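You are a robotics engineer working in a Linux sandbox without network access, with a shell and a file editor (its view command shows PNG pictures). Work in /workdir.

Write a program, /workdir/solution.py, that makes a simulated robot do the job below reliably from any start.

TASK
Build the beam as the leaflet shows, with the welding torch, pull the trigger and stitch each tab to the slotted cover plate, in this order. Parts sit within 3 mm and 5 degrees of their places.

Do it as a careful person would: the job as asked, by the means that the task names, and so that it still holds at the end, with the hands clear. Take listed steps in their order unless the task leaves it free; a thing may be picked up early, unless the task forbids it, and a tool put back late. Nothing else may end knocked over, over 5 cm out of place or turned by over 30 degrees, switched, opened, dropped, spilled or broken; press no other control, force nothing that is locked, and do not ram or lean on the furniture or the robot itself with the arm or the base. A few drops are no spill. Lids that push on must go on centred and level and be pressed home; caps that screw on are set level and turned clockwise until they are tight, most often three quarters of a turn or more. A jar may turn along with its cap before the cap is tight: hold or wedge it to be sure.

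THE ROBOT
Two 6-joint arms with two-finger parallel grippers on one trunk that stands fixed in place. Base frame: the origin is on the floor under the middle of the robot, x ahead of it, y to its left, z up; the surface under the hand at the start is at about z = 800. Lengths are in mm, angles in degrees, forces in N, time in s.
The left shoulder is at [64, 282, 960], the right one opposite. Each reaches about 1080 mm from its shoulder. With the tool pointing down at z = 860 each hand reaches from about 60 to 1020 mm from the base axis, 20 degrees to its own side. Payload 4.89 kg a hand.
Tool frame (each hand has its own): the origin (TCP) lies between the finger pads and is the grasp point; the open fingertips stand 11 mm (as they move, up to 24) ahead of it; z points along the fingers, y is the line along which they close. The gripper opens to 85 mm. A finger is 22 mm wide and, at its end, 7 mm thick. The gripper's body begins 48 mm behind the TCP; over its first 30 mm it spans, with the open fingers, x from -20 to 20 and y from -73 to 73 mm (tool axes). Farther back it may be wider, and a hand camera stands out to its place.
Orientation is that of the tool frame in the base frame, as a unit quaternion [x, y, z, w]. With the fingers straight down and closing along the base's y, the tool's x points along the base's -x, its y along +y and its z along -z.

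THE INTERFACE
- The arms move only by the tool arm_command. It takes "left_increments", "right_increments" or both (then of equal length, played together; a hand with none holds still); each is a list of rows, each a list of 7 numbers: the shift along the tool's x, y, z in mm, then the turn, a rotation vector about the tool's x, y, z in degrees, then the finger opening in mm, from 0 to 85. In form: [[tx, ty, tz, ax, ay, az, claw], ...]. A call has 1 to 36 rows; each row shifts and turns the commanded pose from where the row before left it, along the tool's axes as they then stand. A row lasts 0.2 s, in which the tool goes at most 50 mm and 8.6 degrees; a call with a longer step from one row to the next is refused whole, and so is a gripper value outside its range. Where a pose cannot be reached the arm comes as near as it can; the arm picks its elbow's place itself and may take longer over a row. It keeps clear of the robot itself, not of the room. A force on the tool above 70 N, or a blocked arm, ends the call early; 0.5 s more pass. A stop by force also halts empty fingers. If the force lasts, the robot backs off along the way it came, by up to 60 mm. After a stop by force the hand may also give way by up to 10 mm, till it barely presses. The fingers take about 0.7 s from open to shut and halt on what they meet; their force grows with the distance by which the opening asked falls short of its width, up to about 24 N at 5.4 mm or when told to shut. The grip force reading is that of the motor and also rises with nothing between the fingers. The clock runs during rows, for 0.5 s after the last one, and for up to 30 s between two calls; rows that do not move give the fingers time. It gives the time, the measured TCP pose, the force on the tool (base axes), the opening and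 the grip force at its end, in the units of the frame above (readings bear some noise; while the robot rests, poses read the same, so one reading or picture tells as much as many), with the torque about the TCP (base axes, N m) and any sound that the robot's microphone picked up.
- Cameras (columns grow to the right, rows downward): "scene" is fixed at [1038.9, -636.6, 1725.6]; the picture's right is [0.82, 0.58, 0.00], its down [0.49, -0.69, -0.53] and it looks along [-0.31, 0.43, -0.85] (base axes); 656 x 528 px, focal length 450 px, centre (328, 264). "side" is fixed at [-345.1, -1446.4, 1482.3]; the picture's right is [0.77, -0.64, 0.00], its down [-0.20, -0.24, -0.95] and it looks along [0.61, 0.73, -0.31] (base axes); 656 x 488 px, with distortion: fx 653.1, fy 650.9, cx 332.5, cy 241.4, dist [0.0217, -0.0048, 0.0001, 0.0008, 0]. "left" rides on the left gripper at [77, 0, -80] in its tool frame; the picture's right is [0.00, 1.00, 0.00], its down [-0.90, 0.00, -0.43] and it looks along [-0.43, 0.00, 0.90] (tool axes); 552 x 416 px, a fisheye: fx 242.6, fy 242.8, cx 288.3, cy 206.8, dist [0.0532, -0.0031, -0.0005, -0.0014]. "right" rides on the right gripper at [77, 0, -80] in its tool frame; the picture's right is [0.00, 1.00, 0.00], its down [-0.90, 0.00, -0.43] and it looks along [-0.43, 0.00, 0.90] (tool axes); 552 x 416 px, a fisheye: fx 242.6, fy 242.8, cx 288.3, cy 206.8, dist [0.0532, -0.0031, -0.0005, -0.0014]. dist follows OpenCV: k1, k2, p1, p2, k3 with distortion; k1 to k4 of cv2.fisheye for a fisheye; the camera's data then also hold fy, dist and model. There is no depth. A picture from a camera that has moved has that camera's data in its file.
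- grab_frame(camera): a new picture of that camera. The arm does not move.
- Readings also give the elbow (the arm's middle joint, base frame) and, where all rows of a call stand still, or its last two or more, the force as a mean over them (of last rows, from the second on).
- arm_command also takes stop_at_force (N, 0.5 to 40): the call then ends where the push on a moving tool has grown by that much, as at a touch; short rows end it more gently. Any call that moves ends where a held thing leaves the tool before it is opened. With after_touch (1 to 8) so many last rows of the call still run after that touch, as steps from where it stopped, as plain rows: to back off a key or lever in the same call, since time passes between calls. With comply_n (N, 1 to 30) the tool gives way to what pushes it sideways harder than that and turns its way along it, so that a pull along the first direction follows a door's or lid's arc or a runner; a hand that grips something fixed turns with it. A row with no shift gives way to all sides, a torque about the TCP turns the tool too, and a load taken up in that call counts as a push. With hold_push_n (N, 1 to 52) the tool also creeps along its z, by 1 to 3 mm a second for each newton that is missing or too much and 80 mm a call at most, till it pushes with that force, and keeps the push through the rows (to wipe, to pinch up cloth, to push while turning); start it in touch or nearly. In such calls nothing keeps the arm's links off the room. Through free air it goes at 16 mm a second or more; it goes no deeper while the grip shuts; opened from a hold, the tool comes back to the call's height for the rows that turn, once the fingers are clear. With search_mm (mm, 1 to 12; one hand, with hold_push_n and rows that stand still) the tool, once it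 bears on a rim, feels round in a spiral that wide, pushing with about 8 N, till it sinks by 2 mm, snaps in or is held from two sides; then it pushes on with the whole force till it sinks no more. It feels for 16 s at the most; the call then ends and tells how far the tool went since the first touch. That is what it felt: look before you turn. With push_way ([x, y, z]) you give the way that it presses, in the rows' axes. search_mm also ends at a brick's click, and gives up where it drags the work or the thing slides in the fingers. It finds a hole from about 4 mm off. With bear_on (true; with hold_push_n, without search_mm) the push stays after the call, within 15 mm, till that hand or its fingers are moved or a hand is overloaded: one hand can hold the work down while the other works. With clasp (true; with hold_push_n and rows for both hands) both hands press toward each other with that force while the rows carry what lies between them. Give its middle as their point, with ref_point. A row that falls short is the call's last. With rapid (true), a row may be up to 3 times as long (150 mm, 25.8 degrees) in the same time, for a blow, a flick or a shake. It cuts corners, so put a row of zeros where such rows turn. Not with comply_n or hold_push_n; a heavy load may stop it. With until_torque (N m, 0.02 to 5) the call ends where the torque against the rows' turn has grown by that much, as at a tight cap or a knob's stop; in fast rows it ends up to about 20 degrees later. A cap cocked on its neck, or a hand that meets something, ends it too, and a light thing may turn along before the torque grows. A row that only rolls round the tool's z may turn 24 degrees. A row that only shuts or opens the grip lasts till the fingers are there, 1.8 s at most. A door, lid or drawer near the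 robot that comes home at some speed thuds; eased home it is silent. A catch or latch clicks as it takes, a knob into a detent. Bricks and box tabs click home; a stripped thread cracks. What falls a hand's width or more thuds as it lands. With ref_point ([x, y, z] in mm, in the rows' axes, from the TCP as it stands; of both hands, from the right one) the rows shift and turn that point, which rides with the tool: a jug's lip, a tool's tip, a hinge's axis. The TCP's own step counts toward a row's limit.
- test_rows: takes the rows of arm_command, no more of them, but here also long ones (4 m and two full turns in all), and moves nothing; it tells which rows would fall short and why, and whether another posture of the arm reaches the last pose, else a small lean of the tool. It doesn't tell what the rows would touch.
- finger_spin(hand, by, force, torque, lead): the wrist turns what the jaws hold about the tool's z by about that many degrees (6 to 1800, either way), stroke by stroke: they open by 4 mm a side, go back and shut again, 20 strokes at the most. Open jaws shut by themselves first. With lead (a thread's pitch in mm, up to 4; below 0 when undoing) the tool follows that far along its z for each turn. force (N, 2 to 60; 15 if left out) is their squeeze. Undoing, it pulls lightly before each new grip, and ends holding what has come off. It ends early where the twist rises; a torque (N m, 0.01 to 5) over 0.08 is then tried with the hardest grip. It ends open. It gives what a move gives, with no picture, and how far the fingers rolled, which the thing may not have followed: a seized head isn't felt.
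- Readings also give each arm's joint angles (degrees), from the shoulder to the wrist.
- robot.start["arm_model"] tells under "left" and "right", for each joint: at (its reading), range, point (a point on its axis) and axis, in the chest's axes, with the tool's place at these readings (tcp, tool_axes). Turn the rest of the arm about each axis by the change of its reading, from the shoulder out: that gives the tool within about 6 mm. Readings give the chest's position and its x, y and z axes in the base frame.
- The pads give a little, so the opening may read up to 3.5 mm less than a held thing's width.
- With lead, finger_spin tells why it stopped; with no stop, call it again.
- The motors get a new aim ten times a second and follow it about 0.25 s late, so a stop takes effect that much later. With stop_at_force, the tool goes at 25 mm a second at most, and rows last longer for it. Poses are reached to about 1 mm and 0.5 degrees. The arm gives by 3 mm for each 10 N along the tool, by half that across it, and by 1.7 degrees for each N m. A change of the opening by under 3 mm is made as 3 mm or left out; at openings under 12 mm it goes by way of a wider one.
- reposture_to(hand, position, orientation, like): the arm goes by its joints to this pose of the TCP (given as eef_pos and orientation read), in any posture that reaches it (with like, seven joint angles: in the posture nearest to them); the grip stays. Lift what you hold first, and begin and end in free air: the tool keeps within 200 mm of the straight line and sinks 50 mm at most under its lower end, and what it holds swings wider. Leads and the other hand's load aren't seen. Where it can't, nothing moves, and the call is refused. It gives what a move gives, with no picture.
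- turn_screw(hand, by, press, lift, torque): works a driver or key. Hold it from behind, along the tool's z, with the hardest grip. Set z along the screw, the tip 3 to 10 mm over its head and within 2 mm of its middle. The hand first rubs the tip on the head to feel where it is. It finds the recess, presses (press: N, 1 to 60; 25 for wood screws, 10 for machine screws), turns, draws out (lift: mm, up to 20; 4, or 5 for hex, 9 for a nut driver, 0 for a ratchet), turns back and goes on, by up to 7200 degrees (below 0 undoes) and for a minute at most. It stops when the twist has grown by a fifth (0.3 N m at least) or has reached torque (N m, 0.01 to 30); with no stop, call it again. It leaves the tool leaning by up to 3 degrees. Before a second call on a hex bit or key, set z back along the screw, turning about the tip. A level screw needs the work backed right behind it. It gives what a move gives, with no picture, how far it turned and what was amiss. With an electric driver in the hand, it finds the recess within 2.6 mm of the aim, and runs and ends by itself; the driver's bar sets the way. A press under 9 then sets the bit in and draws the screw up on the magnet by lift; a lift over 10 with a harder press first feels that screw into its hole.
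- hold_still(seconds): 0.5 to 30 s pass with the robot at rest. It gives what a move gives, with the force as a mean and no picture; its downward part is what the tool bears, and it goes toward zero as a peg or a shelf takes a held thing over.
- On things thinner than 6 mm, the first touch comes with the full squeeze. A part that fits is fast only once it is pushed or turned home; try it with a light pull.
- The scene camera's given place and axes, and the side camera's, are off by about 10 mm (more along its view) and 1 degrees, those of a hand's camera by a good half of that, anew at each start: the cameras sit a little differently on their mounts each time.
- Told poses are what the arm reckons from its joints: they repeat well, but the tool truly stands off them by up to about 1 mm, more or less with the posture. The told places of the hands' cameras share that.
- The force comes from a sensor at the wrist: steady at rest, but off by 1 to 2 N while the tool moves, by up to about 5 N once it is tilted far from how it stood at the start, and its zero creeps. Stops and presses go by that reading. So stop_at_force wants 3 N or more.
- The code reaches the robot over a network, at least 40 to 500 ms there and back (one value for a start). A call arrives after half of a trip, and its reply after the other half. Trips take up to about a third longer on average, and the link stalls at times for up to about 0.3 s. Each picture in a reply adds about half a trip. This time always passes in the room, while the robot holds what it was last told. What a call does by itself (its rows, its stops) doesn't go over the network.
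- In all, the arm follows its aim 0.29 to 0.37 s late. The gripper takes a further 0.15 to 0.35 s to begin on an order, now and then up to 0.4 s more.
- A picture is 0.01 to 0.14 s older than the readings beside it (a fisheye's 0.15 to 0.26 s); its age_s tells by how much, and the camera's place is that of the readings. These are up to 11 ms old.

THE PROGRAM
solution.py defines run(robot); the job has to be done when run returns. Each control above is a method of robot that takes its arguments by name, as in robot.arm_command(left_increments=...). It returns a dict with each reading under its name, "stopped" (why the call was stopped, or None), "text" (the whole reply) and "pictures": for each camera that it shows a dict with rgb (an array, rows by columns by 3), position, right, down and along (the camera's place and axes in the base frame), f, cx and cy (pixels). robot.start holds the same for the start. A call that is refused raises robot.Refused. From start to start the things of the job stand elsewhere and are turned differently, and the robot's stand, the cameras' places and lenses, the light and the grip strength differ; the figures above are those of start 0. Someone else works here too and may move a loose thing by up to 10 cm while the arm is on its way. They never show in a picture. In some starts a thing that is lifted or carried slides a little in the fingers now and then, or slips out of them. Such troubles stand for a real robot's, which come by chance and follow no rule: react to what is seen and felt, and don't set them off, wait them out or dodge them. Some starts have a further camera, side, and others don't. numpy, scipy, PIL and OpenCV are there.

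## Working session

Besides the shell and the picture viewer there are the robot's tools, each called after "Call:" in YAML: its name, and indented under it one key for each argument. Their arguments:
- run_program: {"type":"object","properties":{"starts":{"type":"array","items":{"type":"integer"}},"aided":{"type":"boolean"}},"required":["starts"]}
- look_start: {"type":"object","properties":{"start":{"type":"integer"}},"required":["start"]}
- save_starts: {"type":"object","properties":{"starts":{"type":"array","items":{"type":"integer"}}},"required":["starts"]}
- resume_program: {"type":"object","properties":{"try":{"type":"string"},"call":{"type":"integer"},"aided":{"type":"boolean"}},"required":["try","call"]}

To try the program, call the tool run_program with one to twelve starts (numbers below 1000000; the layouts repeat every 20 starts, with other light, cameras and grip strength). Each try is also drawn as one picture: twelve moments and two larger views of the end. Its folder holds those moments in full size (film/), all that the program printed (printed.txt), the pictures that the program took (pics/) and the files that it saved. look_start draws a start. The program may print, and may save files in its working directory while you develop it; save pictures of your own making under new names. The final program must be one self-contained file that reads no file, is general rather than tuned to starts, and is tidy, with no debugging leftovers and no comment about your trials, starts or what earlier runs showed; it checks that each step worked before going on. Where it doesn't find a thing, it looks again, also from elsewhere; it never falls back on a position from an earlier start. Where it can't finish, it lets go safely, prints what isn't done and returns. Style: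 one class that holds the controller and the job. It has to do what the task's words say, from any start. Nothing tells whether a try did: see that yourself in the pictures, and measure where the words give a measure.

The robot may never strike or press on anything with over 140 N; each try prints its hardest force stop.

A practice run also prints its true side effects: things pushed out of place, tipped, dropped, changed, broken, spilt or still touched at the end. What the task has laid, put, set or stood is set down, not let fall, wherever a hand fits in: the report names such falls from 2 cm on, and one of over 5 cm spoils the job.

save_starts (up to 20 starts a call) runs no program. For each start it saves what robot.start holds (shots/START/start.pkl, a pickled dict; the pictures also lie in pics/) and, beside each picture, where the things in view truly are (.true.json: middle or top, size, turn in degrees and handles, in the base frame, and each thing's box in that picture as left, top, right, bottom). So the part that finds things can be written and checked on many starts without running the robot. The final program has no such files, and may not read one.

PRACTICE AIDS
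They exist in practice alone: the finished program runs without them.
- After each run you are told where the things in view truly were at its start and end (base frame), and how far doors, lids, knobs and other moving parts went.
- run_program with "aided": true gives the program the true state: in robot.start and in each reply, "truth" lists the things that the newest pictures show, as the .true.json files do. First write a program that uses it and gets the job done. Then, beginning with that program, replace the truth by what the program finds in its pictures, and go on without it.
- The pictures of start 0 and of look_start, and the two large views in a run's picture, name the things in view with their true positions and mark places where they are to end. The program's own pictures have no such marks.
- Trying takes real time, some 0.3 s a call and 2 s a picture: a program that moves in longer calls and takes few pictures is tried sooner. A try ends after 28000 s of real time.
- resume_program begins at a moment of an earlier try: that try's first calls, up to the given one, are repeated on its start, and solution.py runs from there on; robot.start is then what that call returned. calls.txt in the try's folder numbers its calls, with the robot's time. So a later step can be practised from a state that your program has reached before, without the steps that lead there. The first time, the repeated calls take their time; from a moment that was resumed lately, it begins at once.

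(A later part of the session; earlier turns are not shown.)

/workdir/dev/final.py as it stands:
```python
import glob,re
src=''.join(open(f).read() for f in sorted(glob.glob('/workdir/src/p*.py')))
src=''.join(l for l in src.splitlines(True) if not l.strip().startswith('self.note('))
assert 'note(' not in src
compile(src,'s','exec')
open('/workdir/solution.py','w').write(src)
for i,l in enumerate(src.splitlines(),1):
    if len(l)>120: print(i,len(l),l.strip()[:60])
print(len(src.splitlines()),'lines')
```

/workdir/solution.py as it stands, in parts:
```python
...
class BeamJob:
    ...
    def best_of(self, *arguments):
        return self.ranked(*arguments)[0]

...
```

```bash
cd /workdir; cat src/p2_see.py src/p3_find.py src/p3_search.py
```

```text
    # ------------------------------------------------------------------ seeing

    def view_of(self, picture, hand=None):
        """A picture with its camera's told pose and, for a hand camera, the outline of the gripper before it."""
        told = np.eye(4)
        told[:3] = np.array([picture[key] for key in ('right', 'down', 'along', 'position')], float).T
        left, _, right = np.linalg.svd(told[:3, :3])
        told[:3, :3] = left @ right
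        rgb = np.asarray(picture['rgb'], np.float32)
        view = SimpleNamespace(hand=hand, told=told, rgb=rgb / max(np.percentile(rgb, 85), 30.),
                               focal=vec(picture['f'], picture.get('fy', picture['f'])),
                               centre=vec(picture['cx'], picture['cy']), dist=picture.get('dist'),
                               fisheye=picture.get('model') == 'fisheye', tool=None, screens=[])
        if hand:
            view.tool = self.measured(hand)
            told[:3, 3] = view.tool[:3, 3] + told[:3, :3] @ CAMERA_OFFSET
            view.screens = [(self.gripper_boxes(self.width(h)), self.measured(h)) for h in HANDS]
            view.screens += [(WRIST, self.measured(h)) for h in HANDS if h != hand]
        return view

    @staticmethod
    def gripper_boxes(opening):
        half, tip = opening / 2, fingertips(opening) + 1
        boxes = [(-24, 24, -48, 48, -120, -45)]
        for s in (-1, 1):
            boxes += [(-13, 13, s * (half - .5), s * (half + 11), tip - 42, tip + 2),
                      (-15, 15, s * (half + 2), s * (half + 20), tip - 45, tip - 12),
                      (-21, 21, s * max(half - 22, 3), s * (half + 42), -75, tip - 38)]
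        return np.sort(np.array(boxes, float).reshape(-1, 3, 2), axis=2)

    def camera(self, view):
        return view.told @ self.mount[view.hand] if view.hand else view.told

    def project(self, view, points, camera=None):
        """Pixels of base-frame points."""
        camera = self.camera(view) if camera is None else camera
        p = (points - camera[:3, 3]) @ camera[:3, :3]
        if not view.fisheye:
            return view.centre + view.focal * p[..., :2] / np.maximum(p[..., 2:], 1e-6)
        r = np.hypot(p[..., 0], p[..., 1]) + 1e-9
        angle = np.arctan2(r, p[..., 2])
        bent = angle * (1 + angle ** 2 * np.polyval(view.dist[3::-1], np.minimum(angle, 1.4) ** 2))
        return view.centre + view.focal * p[..., :2] * (bent / r)[..., None]

    @staticmethod
    def in_picture(view, pixels, margin=5):
        height, width = view.rgb.shape[:2]
        inside = ((pixels > margin) & (pixels < vec(width, height) - 1 - margin)).all(-1)
        if view.fisheye:
            inside &= np.linalg.norm(pixels - view.centre, axis=-1) < .5 * width - 4 - margin
        return inside

    def in_sight(self, view, points, screens=()):
        """Which points are in the picture and hidden by none of the (boxes, pose) screens."""
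        clear = self.in_picture(view, self.project(view, points))
        for boxes, T in [*view.screens, *screens]:
            back = inv(T)
            eye = apply(back, self.camera(view)[:3, 3])
            rays = apply(back, points) - eye
            rays = np.where(np.abs(rays) < 1e-9, 1e-9, rays)
            hits = (boxes[None] - eye[:, None]) / rays[:, None, :, None]
            enter, leave = hits.min(3).max(2), hits.max(3).min(2)
            clear &= ~((enter < leave) & (enter < 1) & (leave > 0)).any(1)
        return clear

    @staticmethod
    def round_edges(model, eye):
        """The near halves of a lathed model's rings, and its silhouette, as seen from eye."""
        near = (unit(eye - model.points) * model.outward).sum(1) > .2
        edges = [(model.points[near], model.ways[near], model.outward[near])]
        x, radius, slope = model.flanks.T[..., None]
        axis, toward = vec(1, 0, 0), unit(eye * (0, 1, 1))
        lean = np.clip((radius + slope * (eye[0] - x)) / np.hypot(eye[1], eye[2]), -1, 1)
        for side in (-1, 1):
            out = lean * toward + side * np.sqrt(1 - lean ** 2) * np.cross(axis, toward)
            edges.append((x * axis + radius * out, axis + slope * out, out))
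        return [np.concatenate(column) for column in zip(*edges)]

    def outline(self, view, things, T, screens=()):
        """Points and directions, in the frame T, of the edges that this view shows of the (model, pose) things."""
        screens = [*screens, *[(model.boxes, T @ at) for model, at in things]]
        points, ways = [], []
        for model, at in things:
            p, way, out = model.points, model.ways, model.outward
            if model.flanks is not None:
                p, way, out = self.round_edges(model, apply(inv(T @ at), self.camera(view)[:3, 3]))
            shown = self.in_sight(view, apply(T @ at, p + .05 * out), screens)
            points.append(apply(at, p[shown]))
            ways.append(way[shown] @ at[:3, :3].T)
        return np.concatenate(points), np.concatenate(ways)

    def across(self, view, points, ways, T):
        """Pixels of edge points, and the direction across each edge in the picture."""
        pixels = self.project(view, apply(T, points))
        along = unit(self.project(view, apply(T, points + .5 * ways)) - pixels)
        return pixels, along[:, ::-1] * (1, -1)

    @staticmethod
    def sample(image, pixels):
        pixels = pixels.astype(np.float32)
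        return cv2.remap(image, pixels[..., 0], pixels[..., 1], cv2.INTER_LINEAR, borderMode=cv2.BORDER_REPLICATE)

    def nearest_edges(self, view, pixels, normals, reach):
        """How far along its normal the picture's edge lies from each pixel, and how strong it is."""
        steps = np.arange(-reach - 1.5, reach + 1.6, .5)
        lines = pixels[:, None] + steps[:, None] * normals[:, None]
        along = (normals[:, ::-1] * (-1, 1))[:, None]
        profile = np.mean([self.sample(view.rgb, lines + k * along) for k in (-2, -1, 0, 1, 2)], axis=0)
        slope = np.linalg.norm(profile[:, 3:] - profile[:, :-3], axis=2)
        before, here, after = slope[:, :-2], slope[:, 1:-1], slope[:, 2:]
        steps = -reach - .25 + .5 * np.arange(here.shape[1])
        merit = np.where((here >= before) & (here > after), np.sqrt(here) * np.exp(-(steps / reach) ** 2), 0)
        best = np.arange(len(pixels)), merit.argmax(1)
        bend = np.minimum(before[best] - 2 * here[best] + after[best], -1e-6)
        offset = steps[best[1]] + .25 * np.clip((before[best] - after[best]) / bend, -1, 1)
        return offset, np.where(merit[best] > 0, here[best], 0)

    def fit(self, views, things, T, slack, reaches=(5, 3, 2, 2), screens=(), calibrate=False):
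        """Refines the pose T of rigidly joined things; slack tells how far each of its six numbers may give.

        With calibrate, the mount of the views' camera is refined too. Returns the pose and the share of the
        expected edges that the pictures confirm.
        """
        slack = vec(*slack, *([8, 8, 8, 1, 1, 1] if calibrate else [0] * 6))
        free, change, hand = slack > 0, np.zeros(12), views[0].hand
        start, mount = T, self.mount[hand]
        share = 0.
        for reach in reaches:
            matches = []
            for view in views:
                points, ways = self.outline(view, things, T, screens)
                if len(points):
                    pixels, normals = self.across(view, points, ways, T)
                    offset, strength = self.nearest_edges(view, pixels, normals, reach)
                    matches.append((view, points, normals, (pixels * normals).sum(1) + offset,
                                    np.clip((strength - .025) / .08, 0, 1)))
            if not matches:
                return T, 0.

            def misses(x):
                change[free] = x
                moved, mounted = start @ pose(*change[:6]), mount @ pose(*change[6:])
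                return np.concatenate([
                    (self.project(v, apply(moved, p), v.told @ mounted if calibrate else None) * n).sum(1) - edge
                    for v, p, n, edge, _ in matches])

            weight = np.concatenate([m[4] for m in matches])
            x = change[free].copy()
            for _ in range(4):
                miss = misses(x)
                slopes = np.array([(misses(x + .01 * e) - miss) / .01 for e in np.eye(len(x))]).T
                trust = weight / (1 + (miss / (.3 * reach)) ** 2) ** 2
                stiffness = np.diag(2 / slack[free] ** 2)
                x = x - np.linalg.solve(slopes.T @ (trust[:, None] * slopes) + stiffness,
                                        slopes.T @ (trust * miss) + stiffness @ x)
            share = float(np.mean((np.abs(misses(x)) < 1) & (weight > .15)))
            T = start @ pose(*change[:6])
            if calibrate:
                self.mount[hand] = mount @ pose(*change[6:])
        return T, share

    def ranked(self, views, things, T, changes, blur=1., screens=(), count=1):
        """Of the poses T @ change, so many distinct ones whose edges lie best on those of the pictures."""
        changes = np.asarray(changes, float)
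        poses = np.tile(HERE, (len(changes), 1, 1))
        poses[:, :3, :3] = Rotation.from_rotvec(changes[:, 3:], degrees=True).as_matrix()
        poses[:, :3, 3] = changes[:, :3]
        poses, score, marks = T @ poses, np.zeros(len(changes)), [np.zeros((len(changes), 1, 2))]
        for view in views:
            points, ways = self.outline(view, things, T, screens)
            if not len(points):
                continue
            keep = np.linspace(0, len(points) - 1, min(len(points), 300)).astype(int)
            points, normals = points[keep], self.across(view, points[keep], ways[keep], T)[1]
            soft = cv2.GaussianBlur(view.rgb, (0, 0), blur)
            pixels = self.project(view, points @ poses[:, :3, :3].transpose(0, 2, 1) + poses[:, None, :3, 3])
            step = self.sample(soft, pixels + blur * normals) - self.sample(soft, pixels - blur * normals)
            score += (np.tanh(np.linalg.norm(step, axis=2) / .2) * self.in_picture(view, pixels)).sum(1)
            marks.append(pixels[:, ::10])
        marks, best = np.concatenate(marks, 1), []
        while len(best) < count and score.max() >= 0:
            best.append(poses[score.argmax()])
            score[np.linalg.norm(marks - marks[score.argmax()], axis=2).max(1) < 5 * blur] = -1
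        return best

    def best_of(self, *arguments):
        return self.ranked(*arguments)[0]

    def lock_on(self, views, things, T, changes, blur, slack):
        """Fits things from the pose T and then from the likeliest changes of it, till a fit is convincing."""
        best = self.fit(views, things, T, slack, (5, 4, 3, 2, 2))
        if best[1] < .85:
            for start in self.ranked(views, things, T, changes, blur, count=30):
                best = max(best, self.fit(views, things, start, slack, (5, 4, 3, 2, 2)), key=lambda fit: fit[1])
                if best[1] > .85:
                    break
        return best[0]

    # ------------------------------------------------------------------ finding

    def candidates(self, view, probes, height, centre, radius, yaws, count=8):
        """Likely poses on the table of a thing whose plan view shows each probe's cue (cue, x, y, length, width)."""
        cell = 2.5
        ticks = np.arange(-radius, radius + cell, cell)
        plan = np.stack([*np.meshgrid(ticks, ticks), np.full((len(ticks),) * 2, height)], -1)
        found = []
        for yaw in yaws:
            T = pose(centre[0], centre[1], TABLE_Z, rz=yaw)
            pixels = self.project(view, apply(T, plan))
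            photo = cv2.GaussianBlur(self.sample(view.rgb, pixels), (0, 0), .7)
            eye = apply(inv(T), self.camera(view)[:3, 3])
            steep = np.linalg.norm(plan - eye, axis=2) < 2.3 * eye[2]
            inside = (self.in_picture(view, pixels) & steep).astype(np.float32)
            tint = photo / (photo.sum(2, keepdims=True) + .15)
            tint /= np.median(tint[inside > 0], axis=0) if inside.any() else 1
            cues = {'dark': lambda: np.clip((.65 - photo.max(2)) / .3, 0, 1),
                    'red': lambda: np.clip((tint[..., 0] - tint[..., 1:].max(2) - .15) / .5, 0, 1),
                    'blue': lambda: np.clip((tint[..., 2] - tint[..., :2].max(2) - .1) / .35, 0, 1),
                    'wood': lambda: np.clip((tint[..., 0] - tint[..., 2] - .1) / .2, 0, 1),
                    'bare': lambda: np.clip((.3 - tint[..., 0] + tint[..., 2]) / .2, 0, 1),
                    'end': lambda: np.tanh(np.linalg.norm(cv2.Sobel(photo, -1, 1, 0), axis=2) / .7),
                    'side': lambda: np.tanh(np.linalg.norm(cv2.Sobel(photo, -1, 0, 1), axis=2) / .7)}
            cues = {name: cues[name]() * inside for name in {probe[0] for probe in probes}}
            score = 0
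            for name, x, y, length, width in probes:
                mean = cv2.blur(cues[name], (max(1, round(length / cell)), max(1, round(width / cell))))
                mean = cv2.warpAffine(mean, np.float32([[1, 0, -x / cell], [0, 1, -y / cell]]), mean.shape[::-1])
                score = score + np.sqrt(np.maximum(mean, 0))
            peaks = np.argwhere(score == cv2.dilate(score, np.ones((9, 9), np.uint8)))
            for row, column in sorted(peaks, key=lambda p: -score[p[0], p[1]])[:3]:
                found.append((score[row, column], T @ pose(ticks[column], ticks[row])))
        return distinct(found, count)

    @staticmethod
    def rectangle(length, width):
        """Probes for the four sides of a rectangle."""
        return ([('side', x * length / 4, y * width / 2, length / 2, 4) for x in (-1, 1) for y in (-1, 1)]
                + [('end', x * length / 2, 0, 4, width) for x in (-1, 1)])

    def track(self, view, things, T, far=0., screens=()):
        """Fits things that stand on the table near the pose T, first trying shifts of up to far."""
        if far:
            T = self.best_of([view], things, T, spread(x=(far, 2.5), y=(far, 2.5), rz=(3, 1.5)), 1.5, screens)
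        return self.fit([view], things, T, (10, 10, 0, 0, 0, 5), (4, 3, 2, 2), screens)

    def things_of(self, what):
        """The (model, pose) things that make up the jig, the board or the lying torch as they are now."""
        if what == 'jig':
            return [(JIG, HERE)] + [(part.model, part.place) for part in self.parts if part.state == 'placed']
        if what == 'board':
            return [(BOARD, HERE)] + [(part.model, part.home) for part in self.parts if part.state == 'waiting']
        return [(model, LYING @ at) for model, at in TORCH]

    def spot(self, view, what):
        """Searches all of this view for the jig, the board or the torch. False if it is not there."""
        flips, height = [HERE], 10
        if what == 'jig':
            probes, yaws = self.rectangle(240, 120), np.arange(0, 180, 4)
            probes += [('dark', x, 0, 100, 100) for x in (-55, 55)] + [('red', x, 0, 25, 60) for x in (-97, 97)]
        elif what == 'board':
            probes, yaws, flips = self.rectangle(230, 260), np.arange(-90, 90, 4), [HERE, pose(rz=180)]
            for cue, margin in (('wood', -5), ('bare', 6)):
                probes += [probe for s in (-1, 1)
                           for probe in ((cue, s * (115 + margin), 0, 8, 240), (cue, 0, s * (130 + margin), 210, 8))]
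        else:
            probes = [('dark', -20, 0, 60, 24), ('dark', 45, 0, 60, 24), ('red', 44, 23, 32, 5), ('blue', 87, 0, 8, 24)]
            yaws, height = np.arange(0, 360, 4), 20
        best, merit, things = None, .66, self.things_of(what)
        for T in self.candidates(view, probes, height, view.tool[:2, 3], 420, yaws):
            for flip in flips:
                fitted = self.track(view, things, T @ flip, 7.5)[0]
                share = self.fit([view], things, fitted, (10, 10, 6, 1.5, 1.5, 3), (3, 2, 2))[1]
                self.note('  try', share)
                if share > merit:
                    best, merit = fitted, share
            if merit > .76:
                break
        self.note('spot', what, merit)
        if best is not None:
            setattr(self, what, best @ pose(rz=180) if what == 'jig' and best[1, 0] < 0 else best)
        return best is not None

    def find(self, hand, what):
        """Looks for the jig, the board or the torch from high above, from one place after another."""
        known = getattr(self, what)
        first = vec(650, {'jig': -100, 'board': 170, 'torch': -350}[what]) if known is None else known[:2, 3]
        farthest = (800 if first[1] < -200 else 720, 280)
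        self.rise(hand, 960)
        for offset in ((0, 0), (-70, -90), (-70, 90), (90, 0), (-160, 0)):
            if self.spot(self.look_from(hand, pose(*np.minimum(first + offset, farthest), 1100) @ DOWN), what):
                return
        raise Trouble(f'the {what} was not found')

    def refresh(self, view, what, screens=()):
        """Measures the jig, the board or the torch anew in a close view; False if it is not about where it was."""
        for far in (0, 12.5):
            T, share = self.track(view, self.things_of(what), getattr(self, what), far, screens)
            self.note('refresh', what, parts_of(inv(getattr(self, what)) @ T)[[0, 1, 5]], share)
            if share > .62:
                setattr(self, what, T)
                return True
        return False

    def calibrate(self, hand):
        """Finds how the hand's camera truly sits on its mount, from several views of the empty jig."""
        jig = [(JIG, HERE)]
        changes = spread(x=(15, 3), y=(15, 3), z=(8, 8), rz=(1.5, 1.5))
        corners = JIG.points[::20]
        for attempt in range(3):
            self.mount[hand] = HERE
            if attempt or self.jig is None:
                self.find(hand, 'jig')
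            seen = []
            for yaw, tilt, along, distance in ((0, 0, 0, 210), (-90, 0, 30, 190), (0, 0, 90, 165), (0, -25, 0, 210),
                                               (0, 0, -90, 165), (80, 0, -30, 190)):
                view = self.look_at(hand, apply(self.jig, vec(along, 0, 12)), distance, yaw, tilt, 85)
                T = self.best_of([view], jig, self.jig, changes, 2)
                T, share = self.fit([view], jig, T, (10, 10, 10, 1, 1, 2))
                if share > .5:
                    seen.append((view, T))
            if len(seen) < 5:
                continue

            def misses(x):
                return np.concatenate([
                    self.project(v, apply(self.jig @ pose(x[6], x[7], rz=x[8]), corners), v.told @ pose(*x[:6]))
                    - self.project(v, apply(T, corners)) for v, T in seen]).ravel()

            x = least_squares(misses, np.zeros(9), loss='soft_l1').x
            self.mount[hand], T = pose(*x[:6]), self.jig @ pose(x[6], x[7], rz=x[8])
            views = [view for view, _ in seen]
            for _ in range(2):
                T = self.fit(views, jig, T, (10, 10, .3, 0, 0, 2), (3, 2, 2), calibrate=True)[0]
            singles = [self.fit([view], jig, T, (5, 5, 0, 0, 0, 2), (3, 2)) for view in views]
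            if all(share > .6 and np.linalg.norm(single[:3, 3] - T[:3, 3]) < 1.2 for single, share in singles):
                self.jig = placed(T, [*T[:2, 3], TABLE_Z])
                return
        raise Trouble(f'the {hand} camera could not be calibrated')

    # ------------------------------------------------------------------ searching for a fallen part

    def edge_volume(self, view, grid):
        """For each of the directions WAYS and each point of the grid, how well the view shows an unknown edge there."""
        unknown = np.ones(view.rgb.shape[:2], np.float32)
        for what in ('board', 'jig'):
            T = getattr(self, what)
            points, ways = self.outline(view, self.things_of(what), T)
            ends = np.stack([self.project(view, apply(T, points + k * ways)) for k in (-3, 3)], 1)
            cv2.polylines(unknown, np.round(ends).astype(np.int32), False, .3, 3)
        pixels = self.project(view, grid).astype(np.float32)
        soft, flat = cv2.GaussianBlur(view.rgb, (0, 0), 1), pixels.reshape(-1, grid.shape[2], 2)
        gx, gy = (self.sample(cv2.Sobel(soft, -1, *d), flat).reshape(grid.shape) for d in ((1, 0), (0, 1)))
        steps, volume = np.stack(np.gradient(pixels, axis=(2, 1, 0)), -1), []
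        for way in WAYS.astype(np.float32):
            x, y = np.split(unit(steps @ way), 2, axis=-1)
            volume.append(np.linalg.norm(gx * y - gy * x, axis=-1) - np.linalg.norm(gx * x + gy * y, axis=-1))
        weight = self.sample(unknown, flat).reshape(grid.shape[:3]) * self.in_picture(view, pixels)
        return np.tanh(np.maximum(volume, 0) / .25) * weight

    def loose_poses(self, views, part, centre, slope):
        """Likely poses of a part within 80 mm of centre with this slope of its length, a few for each tilt about it."""
        cell, rim, model = 2.5, 44, part.model
        ticks, heights = cell * np.arange(-76, 77), TABLE_Z + cell * np.arange(46)
        grid = np.stack(np.meshgrid(heights, centre[1] + ticks, centre[0] + ticks, indexing='ij')[::-1], -1)
        volume = sum(self.edge_volume(view, grid) for view in views)
        size = len(ticks) - 2 * rim
        for tilt in (-25, -10, 0, 10, 25) if model is COVER else range(-105, 106, 15):
            found = []
            for yaw in range(0, 180, 5 if model is RIB else 2):
                T = pose(rz=yaw) @ pose(ry=slope) @ pose(rx=tilt)
                upper = np.flatnonzero(model.outward @ T[2, :3] > -.4)
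                upper = upper[np.linspace(0, len(upper) - 1, 60).astype(int)]
                points = apply(T, model.points[upper])
                corner = vec(*points[:, :2].mean(0), apply(T, model.points)[:, 2].min())
                ways = np.abs(model.ways[upper] @ T[:3, :3].T @ WAYS.T).argmax(1)
                cells = np.round((points - corner) / cell).astype(int) + (rim, rim, 0)
                levels = min(25, len(heights) - cells[:, 2].max())
                score = sum(volume[way, z:z + levels, y:y + size, x:x + size] for way, (x, y, z) in zip(ways, cells))
                for _ in range(3):
                    z, y, x = np.unravel_index(score.argmax(), score.shape)
                    found.append((score[z, y, x], placed(T, grid[z, rim + y, rim + x] - corner)))
                    score[:, max(0, y - 4):y + 5, max(0, x - 4):x + 5] = 0
            yield from distinct([(score, T) for score, T in found if self.has_room(part, T, 4)], 3)

    def has_room(self, part, T, margin):
        """Whether a part at T would keep out of the table, the board, the jig and the other parts."""
        points = apply(T, part.model.points)
        for what in ('board', 'jig'):
            (base, _), *others = self.things_of(what)
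            near = apply(inv(getattr(self, what)), points)
            boxes = base.boxes[:1] if T[2, 2] > .8 else base.boxes
            if ((near[:, None] > boxes[..., 0] + (2, 2, -50)) & (near[:, None] < boxes[..., 1] - margin)).all(2).any():
                return False
            if any(np.linalg.norm(near.mean(0) - apply(at, model.points).mean(0)) < 9 for model, at in others):
                return False
        return points[:, 2].min() > TABLE_Z - margin

    def fit_loose(self, views, part, T):
        """Fits a part that is roughly at T and may lie any way. Returns its pose and the share of confirmed edges."""
        middle = pose(*part.model.points.mean(0))
        thing, screens = [(part.model, inv(middle))], self.others(part, 'board') + self.others(part, 'jig')
        changes = spread(x=(2, 2), y=(3, 1.5), z=(3, 1.5), rx=(6, 6), ry=(8, 4) if part.model is RIB else (6, 2))
        T = self.best_of(views, thing, T @ middle, changes, 1, screens)
        T, share = self.fit(views, thing, T, (5, 5, 5, 8, 5, 5), (4, 3, 2, 2), screens)
        return T @ inv(middle), share * self.has_room(part, T @ inv(middle), 2)

    def search(self, hand, part):
        """The pose of a part that is not where it should be: looks under the hand, then over the board and the jig."""
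        self.rise(hand, 960)
        for spot in [T[:2, 3] for T in (self.measured(hand), self.board, self.jig)]:
            views = [self.look_at(hand, vec(*spot, TABLE_Z + 20), 230, yaw, 0, 85) for yaw in (10, -50, -110)]
            for *offset, slope in ((0, 0, 0), (0, 0, 12), (0, 0, -12), (-70, 70, 0), (70, 70, 0), (-70, -70, 0),
                                   (70, -70, 0)):
                guesses = [self.board @ part.home, *self.loose_poses(views, part, spot + offset, slope)]
                T, share = max((self.fit_loose(views, part, T) for T in guesses), key=lambda fit: fit[1])
                self.note('search', spot + offset, share, parts_of(T))
                if share > .62:
                    target = vec(*np.clip(T[:2, 3], spot - 60, spot + 60), T[2, 3] + 20)
                    closer = [self.look_at(hand, target, 190, yaw) for yaw in (-130, -75, -20, 35)]
                    T, share = self.fit_loose(views + closer, part, T)
                    self.note('  closer', parts_of(T), share)
                    if share > .7:
                        return T
        raise Trouble(f'a {part.name} is not to be found')
```

```bash
cd /workdir; cat src/p4_build.py src/p5_torch.py
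```

```text
    # ------------------------------------------------------------------ building

    @staticmethod
    def over(T, height):
        """The tool pointing at a part from this height, closing across it, its camera on the robot's side."""
        return T @ pose(z=height, rz=0 if -135 <= heading(T) < 45 else 180) @ DOWN

    def hand_for(self, part, lying):
        goals = [self.over(T, 110) for T in (lying, self.jig @ part.place)]
        strain = {hand: max(self.overreach(hand, goal) for goal in goals) for hand in HANDS}
        return 'left' if strain['left'] < max(-10, strain['right']) else 'right'

    def look_beside(self, hand, T, opening):
        """A view of a standing part from a little to one side, so that its face shows."""
        goal = placed(self.over(T, 0), [*T[:2, 3], CARRY_Z])
        aside = goal[:3, 1] * -np.sign(goal[:3, 1] @ vec(1, .5, 0))
        return self.look_from(hand, pose(*35 * aside) @ goal, opening)

    def others(self, part, what):
        T = getattr(self, what)
        return [(model.boxes, T @ at) for model, at in self.things_of(what)
                if at is not part.place and at is not part.home]

    def locate(self, hand, part):
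        """The part's pose in its holder, from a close view."""
        for _ in range(3):
            view = self.look_beside(hand, self.board @ part.home, part.thick + 26)
            if self.refresh(view, 'board'):
                T, share = self.fit([view], [(part.model, HERE)], self.board @ part.home, (2, 1, .3, .3, .3, 1),
                                    (3, 2, 2), self.others(part, 'board'))
                self.note('locate', part.name, parts_of(inv(self.board @ part.home) @ T), share)
                return T if share > .55 else None
            self.find(hand, 'board')
        raise Trouble('the board does not stay in sight')

    def holds(self, hand, width):
        return abs(self.width(hand) - width) < 2.5

    def grasp(self, hand, goal, width):
        """Grips something of this width at goal, or just short of it if the fingertips touch down there."""
        opening = min(width + 20, 82)
        self.go(hand, goal @ pose(z=-40), opening, rest=1)
        self.settle(hand, goal @ pose(z=-40))
        if self.go(hand, self.shifted(hand, goal), step=10, stop_at_force=6):
            self.note('touch', parts_of(inv(goal) @ self.measured(hand)), self.last[hand + '_force'])
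            if np.linalg.norm((goal - self.measured(hand))[:3, 3]) > 7:
                return False
            self.go(hand, self.measured(hand) @ pose(z=fingertips(opening) - fingertips(width)), rest=1)
        self.grip(hand, 0)
        self.note('grasp', self.width(hand), self.last[hand + '_force'])
        return self.holds(hand, width)

    def pick(self, hand, T, goal, width):
        """Grips the part that is at T and lifts it. Returns its pose in the tool's frame, or None."""
        if self.grasp(hand, goal, width):
            held = inv(self.measured(hand)) @ T
            self.rise(hand, self.aim[hand][2, 3] + 20, step=7)
            if self.holds(hand, width):
                self.rise(hand, CARRY_Z, step=15)
            if self.holds(hand, width):
                return held
        self.release(hand, width)
        return None

    def release(self, hand, width):
        self.grip(hand, min(85, width + 14))
        self.rise(hand, CARRY_Z)

    def turn_up(self, part, T):
        """Picks a fallen part up by its edges, turns it upright and passes it to the right hand.

        Returns its pose in the right tool's frame, or None.
        """
        T = T if T[2, 1] > 0 else T @ pose(rz=180)
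        width, along, height, roll = (70, 0, 16, -90) if part.model is RIB else (40, 25, 20, 0)
        goal = T @ pose(along, fingertips(width) - 8, height, rx=90) @ pose(rz=roll)
        self.park('right')
        unwound = goal @ pose(z=-120, rz=heading(goal @ DOWN) + 25)
        self.go('left', self.reachable('left', unwound))
        wrist = self.last['left_joint angles'][-1]
        wanted = (wrist - heading(goal @ DOWN) - 25 + 180) % 360 - 180
        turn = np.clip(wanted, -WRIST_ROLL, WRIST_ROLL) - wrist
        for _ in range(2):
            self.go('left', self.aim['left'] @ pose(rz=turn / 2))
        askew = goal @ pose(rz=wrist + turn - wanted)
        held = self.pick('left', askew @ inv(goal) @ T, askew, width)
        if held is None:
            return None
        stage = pose(600, 0, 990, rz=65)
        lifted = self.reachable('left', placed(askew, [*askew[:2, 3], 980]))
        for goal in (lifted, lifted @ pose(rz=-turn / 2), pose(600, 60, 1000, rz=-25) @ DOWN, stage @ inv(held)):
            self.go('left', goal, step=20, turn=6)
            if not self.holds('left', width):
                return None
        stage, thing = stage @ pose(-along), [(part.model, pose(along))]
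        for _ in range(3):
            views = [self.look_from('right', self.over(stage, 130), part.thick + 20), self.picture('left')]
            if not self.holds('left', width):
                return None
            T = self.lock_on(views, thing, stage, spread(x=(4, 2), y=(4, 2), z=(4, 2), rx=(16, 4)), 1.5, (4,) * 6)
            T, share = self.fit(views, thing, T, (4,) * 6, (3, 2, 2))
            self.note('stage', parts_of(inv(stage) @ T), share)
            if share > .55 and self.grasp('right', self.over(T, part.grip), part.thick):
                self.grip('left', min(85, width + 20))
                self.go('left', self.aim['left'] @ pose(z=-90), step=20)
                self.park('left')
                return inv(self.measured('right')) @ T @ pose(along)
            self.grip('right', part.thick + 20)
        raise Trouble(f'a {part.name} could not be passed on')

    def in_hand(self, view, part, held):
        """The held part's pose in the tool's frame. Only the cover plate shows how far it has slid."""
        thing, T, slack = [(part.model, HERE)], view.tool @ held, (0, 1, 0, 0, 0, .3)
        if part.model is COVER:
            T = self.best_of([view], thing, T, [(0, 0, z, 0, 0, 0) for z in np.arange(-9, 2.)], .8)
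            slack = (1, 1, 2, 1, 1, .3)
        T, share = self.fit([view], thing, T, slack, (3, 2, 2))
        self.note('in hand', parts_of(inv(view.tool @ held) @ T), share)
        return inv(view.tool) @ T if share > .5 else held

    def seat_pose(self, part, held):
        """The tool's pose with the held part in its place."""
        goals = [self.jig @ part.place @ pose(rz=flip) @ inv(held) for flip in (0, 180)]
        return max(goals, key=lambda goal: goal[:3, 0] @ vec(-1, 1, 0))

    def line_up(self, hand, part, held, clearance):
        """Holds the part just over its place, measuring part and jig in the same picture. None if it is lost."""
        for _ in range(4):
            goal = self.seat_pose(part, held)
            view = self.look_from(hand, placed(goal, [*goal[:2, 3], CARRY_Z]))
            if not self.holds(hand, part.thick):
                return None
            held = self.in_hand(view, part, held)
            if not self.refresh(view, 'jig', [(part.model.boxes, view.tool @ held)]):
                self.find(hand, 'jig')
                continue
            if np.linalg.norm((self.seat_pose(part, held) - view.tool)[:2, 3]) > 15:
                continue
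            self.go(hand, self.shifted(hand, pose(z=clearance) @ self.seat_pose(part, held)), step=12, rest=2)
            view = self.picture(hand)
            if not self.holds(hand, part.thick):
                return None
            held = self.in_hand(view, part, held)
            if self.refresh(view, 'jig', [(part.model.boxes, view.tool @ held)]):
                if np.linalg.norm((self.seat_pose(part, held) - view.tool)[:2, 3]) < 5:
                    return held
            self.rise(hand, CARRY_Z)
        raise Trouble('the jig does not stay in sight')

    def insert(self, hand, part, held):
        """Lowers the part into its place, feeling round for it where it stops short. False if it is lost."""
        for _ in range(3):
            held = self.line_up(hand, part, held, part.entry + 10)
            if held is None:
                return False
            seat, short = self.seat_pose(part, held), part.entry
            for x, y in FEELING:
                if y and short < part.entry - 2.5:
                    continue
                goal = seat @ pose(x, y)
                self.settle(hand, placed(goal, [*goal[:2, 3], self.measured(hand)[2, 3]]))
                self.go(hand, self.shifted(hand, pose(z=-3) @ goal), step=4, stop_at_force=6)
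                short = self.measured(hand)[2, 3] - seat[2, 3]
                self.note('insert', (x, y), round(short, 1), parts_of(inv(goal) @ self.measured(hand)), self.last[hand + '_force'])
                if short < (15 if part.model is RIB else 2.5) or not self.holds(hand, part.thick):
                    return True
                self.go(hand, pose(z=4) @ self.aim[hand], step=5, rest=1)
            if short < part.entry - 2.5:
                self.go(hand, self.shifted(hand, pose(z=-3) @ seat), step=4, stop_at_force=6)
                return True
            self.rise(hand, CARRY_Z, step=10)
        raise Trouble(f'a {part.name} does not go into its place')

    def seated(self, hand, part):
        """The part's pose near its place in the jig, from a close view, or None."""
        place = self.jig @ part.place
        view = self.look_beside(hand, place, None)
        self.refresh(view, 'jig', [(part.model.boxes, place)])
        place, thing, screens = self.jig @ part.place, [(part.model, HERE)], self.others(part, 'jig')
        T = self.best_of([view], thing, place, [(x, 0, z, 0, 0, 0) for x in (-2, 0, 2) for z in range(0, 43)], 1, screens)
        T, share = self.fit([view], thing, T, (2, 1, 3, 2, 2, 1), (3, 2, 2), screens)
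        self.note('seated', parts_of(inv(place) @ T), share)
        return T if share > .45 else None

    def in_place(self, part, T):
        points = apply(inv(self.jig @ part.place) @ T, part.model.points)
        return np.abs(np.abs(points) - np.abs(part.model.points)).max() < (5 if part.model is RIB else 2.8)

    def fit_part(self, part):
        """Takes the part from its holder to its place, and from wherever it ends up if that does not work."""
        hand = self.hand_for(part, self.board @ part.home)
        self.park(OTHER[hand])
        T, part.state = self.locate(hand, part), 'loose'
        for _ in range(7):
            T = self.search(hand, part) if T is None else T
            if self.in_place(part, T):
                part.state = 'placed'
                return
            if T[2, 2] > .75:
                hand = self.hand_for(part, T)
                self.park(OTHER[hand])
                held = self.pick(hand, T, self.over(T, part.grip), part.thick)
            else:
                held = self.turn_up(part, T)
                hand = 'left' if held is None else 'right'
            T = None
            if held is not None:
                inserted = self.insert(hand, part, pose(y=-held[1, 3]) @ held)
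                self.release(hand, part.thick)
                T = self.seated(hand, part) if inserted else None
        raise Trouble(f'a {part.name} does not go into its place')

    def build(self):
        self.park('left')
        self.calibrate('right')
        self.park('right')
        self.calibrate('left')
        self.find('left', 'board')
        for part in self.parts:
            self.fit_part(part)

    # ------------------------------------------------------------------ handling the torch

    @staticmethod
    def torch_at(point, position, yaw, pitch, roll=0.):
        """The torch with this point of it at position, turned left from the base's y, nose down and trigger down."""
        T = pose(rz=90 + yaw) @ pose(ry=pitch) @ pose(rx=-roll)
        return placed(T, position - T[:3, :3] @ point[:3, 3])

    def watch(self, views, T, pivot, changes, blur):
        """The held torch's pose, which may have moved by such changes about the pivot on it since it was at T."""
        things = [(model, inv(pivot) @ at) for model, at in TORCH]
        G = self.lock_on(views, things, T @ pivot, changes, blur, (4, 4, 4, 4, 4, 4))
        G, share = self.fit(views, things, G, (8, 8, 8, 8, 8, 8), (3, 2, 2))
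        self.note('watch', parts_of(inv(T @ pivot) @ G), share)
        if share < .6:
            raise Trouble('the torch is not where the hands should have it')
        return G @ inv(pivot)

    def watch_carried(self, views, T):
        return self.watch(views, T, CARRY_GRIP, spread(x=(6, 6), z=(16, 4), ry=(18, 2), rz=(12, 1)), 2)

    def see_nozzle(self):
        """Measures the nozzle in a new view of the left camera, and returns that view."""
        view = self.picture('left')
        nozzle = [(NOZZLE, inv(NECK) @ TIP)]
        for held, changes in ((self.in_left, spread(x=(4, 4), z=(12, 3), ry=(10, 1.25), rz=(7, 1))),
                              (inv(NECK_GRIP), spread(x=(8, 4), z=(9, 3), ry=(20, 1.25), rz=(8, 1))),
                              (self.in_left, spread(x=(8, 4), z=(36, 4), ry=(16, 2), rz=(7, 1)))):
            found = self.lock_on([view], nozzle, view.tool @ held @ NECK, changes, 1.2, (4, 2, 4, 0, 4, 4))
            found, share = self.fit([view], nozzle, found, (20, 4, 20, 0, 20, 20), (3, 2, 2, 2))
            self.note('wire', parts_of(inv(view.tool @ inv(NECK_GRIP) @ NECK) @ found), share, 'elev', np.degrees(np.arcsin(-found[2, 0])), self.last['left_force'], self.last['right_force'], self.last['left_torque'][2], self.width('left'), self.width('right'))
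            if share > .72:
                self.in_left = inv(view.tool) @ found @ inv(NECK)
                view.screens.append((NOZZLE_SCREEN, found @ inv(NECK) @ TIP))
                return view
        raise Trouble('the nozzle is not where the hands should have it')

    def watch_hanging(self):
        views = [self.see_nozzle(), self.picture('right')]
        views[0].screens.pop()
        T = self.watch(views, views[0].tool @ self.in_left, NECK, spread(rx=(24, 1), ry=(3, 1), rz=(2, .5)), 2.5)
        self.in_left = inv(views[0].tool) @ T
        return T

    def carry(self, T, goal, hands, **options):
        """Takes the torch from the pose T to goal with these hands. Returns goal."""
        change = goal @ inv(T)
        stopped = self.move({hand: change @ self.aim[hand] for hand in hands}, about=apply(T, TIP[:3, 3]),
                            **{'step': 10, 'turn': 3, **options})
        if min(self.width(hand) for hand in hands) < 10:
            raise Trouble('the torch slipped out of a hand')
        if stopped and 'stop_at_force' not in options:
            raise Trouble(f'the torch could not be carried: {stopped}')
        return goal

    def take_torch(self):
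        """Picks the torch up by its handle with the right hand. Returns its pose."""
        self.find('right', 'torch')
        for _ in range(6):
            goal = self.torch @ LYING @ CARRY_GRIP
            if not self.refresh(self.look_from('right', goal @ pose(z=-90), 65), 'torch'):
                self.find('right', 'torch')
                continue
            goal = self.torch @ LYING @ CARRY_GRIP
            self.go('right', goal @ pose(z=-35), step=20, rest=1)
            self.settle('right', goal @ pose(z=-35))
            if not self.go('right', self.shifted('right', goal), step=10, stop_at_force=8):
                if self.grip('right', 0) > 28:
                    if self.torch_home is None:
                        self.torch_home = self.torch @ LYING
                    self.in_right = inv(self.aim['right']) @ self.torch @ LYING
                    self.rise('right', goal[2, 3] + 20, step=4)
                    if self.width('right') > 28:
                        self.rise('right', goal[2, 3] + 90, step=7)
                    if self.width('right') > 28:
                        return self.aim['right'] @ self.in_right
            self.note('torch missed', self.width('right'), self.last['stopped'])
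            self.grip('right', 65)
            self.rise('right', CARRY_Z)
        raise Trouble('the torch could not be picked up')

    def hand_over(self, T):
        """Takes the torch's neck in the left hand too, and lowers its handle to where it can hang."""
        for along in range(-170, 90, 10):
            stage = self.torch_at(HERE, apply(self.jig, vec(along, -135, 115)), 12, -3)
            hanging = self.torch_at(NECK, [*apply(stage, NECK[:3, 3])[:2], 935], 12, -17)
            if self.overreach('left', hanging @ NECK_GRIP) < -8:
                break
        T = self.carry(T, stage, ['right'], rest=3)
        views = [self.picture('right')]
        T = self.watch_carried(views, T)
        self.go('left', self.reachable('left', pose(z=60) @ T @ NECK_GRIP @ pose(20, 70, -70)), 55, step=45)
        for offset in (pose(20, 70, -70), pose(0, 0, -60)):
            views.append(self.look_from('left', T @ NECK_GRIP @ offset))
            T = self.watch_carried(views, T)
        self.go('left', self.shifted('left', T @ NECK_GRIP), step=12, rest=1, stop_at_force=8)
        if not 10 < self.grip('left', 0) < 20:
            raise Trouble('the neck of the torch was missed')
        self.in_left = inv(NECK_GRIP)
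        self.carry(T, hanging, HANDS, rest=2)

    def regrip(self, grip):
        """Moves the right hand to this grip while the torch hangs from the left one. Returns the torch's pose."""
        self.grip('right', 85)
        T = self.watch_hanging()
        here = inv(T) @ self.measured('right')
        self.go('right', T @ placed(grip, (here[0, 3], grip[1, 3], max(here[2, 3], grip[2, 3]))), step=10, turn=5)
        self.go('right', T @ grip, step=10, turn=5, rest=2)
        T = self.watch_hanging()
        self.settle('right', T @ grip)
        self.in_right = inv(grip)
        if self.grip('right', 0) < 28:
            raise Trouble('the handle of the torch was missed')
        self.note('regrip', self.width('right'), self.last['right_finger_force'], self.last['right_force'])
        return T

    def hand_back(self):
        """Takes the hanging torch's weight in the right hand and frees the left one. Returns the torch's pose."""
        if self.width('left') < 10:
            raise Trouble('the torch slipped out of the left hand')
        T = self.regrip(CARRY_GRIP)
        T = self.carry(T, self.torch_at(NECK, apply(T, NECK[:3, 3]), heading(T) - 90, -3), HANDS, rest=2)
        self.grip('left', 55)
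        self.go('left', self.aim['left'] @ pose(z=apply(self.in_left, NECK[:3, 3])[2] - 65), step=15)
        views = [self.look_from('left', self.aim['left'] @ pose(20, 70, -10)), self.picture('right')]
        self.park('left')
        return self.watch_carried(views, T)

    def lay_down(self, T):
        """Sets the torch down where it lay, and takes the right hand away."""
        self.set_down('right', self.torch_home @ inv(T) @ self.aim['right'])
        self.torch = self.torch_home @ inv(LYING)

    def torch_is_back(self):
        """Whether the torch is seen lying where it was taken from."""
        self.find('right', 'torch')
        off = parts_of(inv(self.torch_home) @ self.torch @ LYING)
        self.note('back', off)
        return np.linalg.norm(off[:3]) < 20 and abs(off[5]) < 6
```

```bash
cd /workdir; cat src/p6_weld.py src/p7_job.py src/p9_run.py
```

```text
    # ------------------------------------------------------------------ welding

    def tip(self):
        """Where the wire's tip is, in the jig's frame."""
        return apply(inv(self.jig) @ self.measured('left') @ self.in_left, TIP[:3, 3])

    def guide(self, points):
        """Leads the wire's tip with both hands through these points of the jig's frame, a row for each."""
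        shifts = (np.array(points, float) - self.tip()) @ self.jig[:3, :3].T
        stopped = self.send({hand: [pose(*shift) @ self.aim[hand] for shift in shifts] for hand in HANDS})
        if stopped:
            raise Trouble(f'the torch could not be guided: {stopped}')

    def tip_to(self, *point):
        count = int(np.linalg.norm(point - self.tip()) / 8) + 1
        self.guide([*np.linspace(self.tip(), point, count + 1)[1:], point, point, point])

    def see_work(self):
        """Measures the nozzle and the cover plate in one view, and returns that view."""
        view = self.see_nozzle()
        T, share = self.track(view, [(COVER, self.parts[-1].place)], self.jig, 0, self.beads())
        self.note('work', parts_of(inv(self.jig) @ T)[[0, 1, 5]], share)
        if share < .55:
            raise Trouble('the beam is not where it was')
        self.jig = T
        self.note('tip', self.tip())
        slide = parts_of(inv(NECK) @ NECK_GRIP @ self.in_left @ NECK)
        if abs(slide[2]) > 14 or abs(slide[4]) > 18:
            raise Trouble('the neck of the torch slides in the fingers')
        if self.width('right') < 37:
            raise Trouble('the trigger is no longer pulled')
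        return view

    def beads(self):
        return [(BEAD, self.jig @ pose(x)) for x in self.struck]

    def hover(self, x):
        """Brings the wire over the near end of the tab at x, steep enough to touch first. Returns the last view."""
        spot = vec(x, STRIKE, COVER_TOP + 10)
        for _ in range(5):
            self.tip_to(*spot)
            view = self.see_work()
            T = view.tool @ self.in_left
            wire = T @ TIP
            lack = WIRE_SLOPE + np.degrees(np.arcsin(wire[2, 0]))
            if lack > 3:
                self.note('steepen', lack)
                turned = pose(0, 0, 0, *lack * unit(np.cross(vec(0, 0, 1), wire[:3, 0])))
                self.carry(T, pose(*wire[:3, 3]) @ turned @ pose(*-wire[:3, 3]) @ T, HANDS, turn=1.5)
            elif np.linalg.norm(spot - self.tip()) < 2.5:
                return view
        raise Trouble('the wire does not stay over its tab')

    def gap_shades(self, view, x):
        """The darkest shade across the tab at x, for each millimetre of its length, as a share of the plate's."""
        across, along = np.meshgrid(np.arange(-12, 12.1, .5), np.arange(-8, 8.1))
        points = apply(self.jig, np.stack([x + across, along, np.full(along.shape, COVER_TOP)], -1))
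        shade = self.sample(view.rgb, self.project(view, points)).mean(2)
        seam = shade[:, np.abs(across[0]) <= 3] / np.median(shade[np.abs(across) >= 8])
        self.note('covered', x, x in self.struck, np.sort(seam.min(1))[[0, 2, 8, -1]], np.sort(seam.max(1))[[0, 2, 8, -1]])
        return np.where(seam.max(1) > .8, seam.min(1), 0)

    def stitch(self, x):
        """Strikes the arc with a touch and draws the wire along over the tab at x, till a bead hides its dark gap."""
        start, end, up = vec(x, STRIKE, COVER_TOP), vec(x, FINISH, COVER_TOP), vec(0, 0, 1)
        depths = [1.5, 1.5, 3., 3.]
        shades = self.gap_shades(self.hover(x), x)
        open_gap = self.struck.setdefault(x, np.median(shades))
        while np.sum(shades < open_gap + .17) > 2:
            if not depths:
                raise Trouble('the torch lays no bead')
            depth = depths.pop(0)
            seam = np.linspace(start, end, 26) + (3.5 - depth) * up
            self.guide([start + 6 * up, start + 3 * up, start, start - depth * up, start - depth * up, *seam[1:],
                        seam[-1], end + 8 * up, end + 16 * up])
            self.last = self.robot.hold_still(seconds=3)
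            shades = self.gap_shades(self.hover(x), x)
        self.open_tabs.remove(x)

    def stitch_tabs(self):
        """Pulls the trigger, stands the torch up over the beam, stitches the open tabs and lets it hang again."""
        T = self.regrip(TRIGGER_GRIP)
        untwisted = self.aim['left'] @ inv(NECK_GRIP)
        T = self.carry(T, pose(*apply(T, NECK[:3, 3]) - apply(untwisted, NECK[:3, 3])) @ untwisted, ['right'])
        held, path = inv(self.aim['left']) @ T, [T]
        first, hanging = apply(T, TIP[:3, 3]), vec(heading(T) - 90, -np.degrees(np.arcsin(T[2, 0])), 0)
        try:
            for stage in (.25, .5, .75, 1):
                tip = first + stage * (apply(self.jig, vec(75, 0, COVER_TOP + 38)) - first)
                goal = self.torch_at(TIP, tip, *(hanging + stage * (WELDING - hanging)))
                path.append(self.carry(path[-1], goal, HANDS, rest=3))
                view = self.see_nozzle()
                if stage == .5 and not self.refresh(view, 'jig', self.beads()):
                    if not self.spot(view, 'jig'):
                        raise Trouble('the beam was not found')
            self.see_work()
            for x in list(self.open_tabs):
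                self.tip_to(x, STRIKE, COVER_TOP + 20)
                self.stitch(x)
        finally:
            self.swing_back(held, path[:-1])

    def swing_back(self, held, path):
        """Takes the torch, held so in the left hand, back along this path to where it hangs."""
        if self.width('left') < 10:
            raise Trouble('the torch slipped out of the left hand')
        if self.width('right') < 28:
            self.grip('right', 85)
            self.go('right', self.aim['right'] @ pose(z=-70), step=15)
        T = self.aim['left'] @ held
        for goal in [pose(z=20) @ T, *path[::-1]]:
            T = self.carry(T, goal, HANDS)

    def weld(self):
        """Stitches the tabs and puts the torch back; after a mishap the torch is set down and taken anew."""
        self.park('left')
        for _ in range(5):
            try:
                T = self.take_torch()
                if self.open_tabs:
                    self.hand_over(T)
                    try:
                        self.stitch_tabs()
                    except Trouble as trouble:
                        print(f'Stitching was broken off: {trouble}.')
                    T = self.hand_back()
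                self.lay_down(T)
            except Trouble as trouble:
                print(f'The torch is set down: {trouble}.')
                self.let_go()
            if not self.open_tabs and self.torch_is_back():
                self.torch_home = None
                return
        raise Trouble('the torch could not be worked')

    # ------------------------------------------------------------------ the job

    def set_down(self, hand, goal):
        """Takes the hand over the goal, lowers it till what it holds bears on something, and lets go."""
        self.rise(hand, goal[2, 3] + 90, step=10)
        self.go(hand, placed(goal, [*goal[:2, 3], self.aim[hand][2, 3]]), step=10, turn=3)
        self.go(hand, pose(z=55) @ goal, step=10, rest=3)
        self.go(hand, pose(z=-6) @ goal, step=4, stop_at_force=8)
        self.note('set down', parts_of(inv(goal) @ self.measured(hand)), self.last[hand + '_force'])
        self.grip(hand, min(85, self.width(hand) + 30))
        self.go(hand, self.aim[hand] @ pose(z=-50), step=10)

    def let_go(self):
        """Sets down whatever is still held, a part in its holder and the torch on the table, and parks the hands."""
        holders = [hand for hand in HANDS if self.opening[hand] == 0 and self.width(hand) > 2]
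        for hand in HANDS:
            if hand not in holders[:1]:
                self.grip(hand, 85 if hand == 'right' else 55)
                if self.aim[hand][2, 3] < 1050:
                    self.go(hand, self.aim[hand] @ pose(z=-60), step=15)
                self.park(hand)
        for hand in holders[:1]:
            goals = [self.over(self.board @ part.home, part.grip) for part in self.parts if part.state == 'loose']
            if not goals and hand == 'right':
                goals = [self.torch_home @ inv(self.in_right)]
            goals = goals or [pose(-y / 8, y) @ self.torch_home @ NECK_GRIP for y in range(0, 400, 20)]
            goal = min(goals, key=lambda goal: max(0, self.overreach(hand, pose(z=100) @ goal)))
            self.set_down(hand, self.reachable(hand, goal))
            self.park(hand)

    def work(self):
        """Does the job, or else lets go safely and prints what is not done."""
        try:
            self.build()
            self.weld()
            self.park('right')
            print('The beam is built, each tab is stitched and the torch is back in its place.')
        except (Trouble, self.robot.Refused) as trouble:
            missing = [part.name for part in self.parts if part.state != 'placed']
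            undone = [f'still to be fitted: {", ".join(missing)}'] if missing else []
            undone += [f'tabs still to be stitched: {len(self.open_tabs)}'] if self.open_tabs else []
            undone += ['the torch may not be back in its place'] if self.torch_home is not None else []
            print(f'Stopped because {trouble}; {"; ".join(undone)}.')
            try:
                self.let_go()
            except (Trouble, self.robot.Refused) as trouble:
                print(f'The hands could not be cleared: {trouble}.')


def run(robot):
    BeamJob(robot).work()
```

```bash
cd /workdir; cp -r src src_bak_071; python - <<'E'
p='src/p4_build.py'
s=open(p).read()
old="        T = self.best_of([view], thing, place, [(x, 0, z, 0, 0, 0) for x in (-2, 0, 2) for z in range(0, 43)], 1, screens)\n"
new="        changes = [(x, 0, z, 0, 0, 0) for x in (-2, 0, 2) for z in range(43)]\n        T = self.best_of([view], thing, place, changes, 1, screens)\n"
assert old in s
open(p,'w').write(s.replace(old,new))
E
python dev/final.py; python -m pyflakes solution.py 2>&1 | head; grep -n "open(\|pickle\|imwrite\|truth\|note" solution.py | head; cat dev/sv.py; ls runs | tail -3; ls runs/071 | head -20
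```

```text
1276 lines
python3.13: No module named pyflakes
# survey sheet: python sv.py RUN  -> all starts of that run
from off import *
import os
rows=[]
for d in sorted(glob.glob(f'/workdir/runs/{sys.argv[1]}*'), key=lambda p:int(p.split('start')[-1])):
    if len(sys.argv)>2 and d.split('start')[-1] not in sys.argv[2:]: continue
    name=os.path.basename(d); N=len(glob.glob(d+'/v*.pkl'))
    def W(n):
        import off
        g=off.glob.glob; off.glob.glob=lambda p:[d]
        try: return V(name,n)
        finally: off.glob.glob=g
    b=[]
    for n,r in ((N-2,(-105,0)),(N-1,(0,105))):
        j,v=W(n); b.append(rect(j,v,j.jig,r,(-27,27),3.5,57,step=25))
    j,v=W(N); p=np.ascontiguousarray(v.raw[::-1,::-1]); h=b[0].shape[0]
    p=p[60:300,120:440]; p=cv2.resize(p,(int(p.shape[1]*h/p.shape[0]),h))
    row=np.hstack(b+[p]); cv2.putText(row,name,(40,30),0,.5,(255,255,0),1); rows.append(row)
Image.fromarray(np.vstack(rows)).save('/workdir/pics/a.png')
071_start58
071_start59
071_start60ls: cannot access 'runs/071': No such file or directory
```

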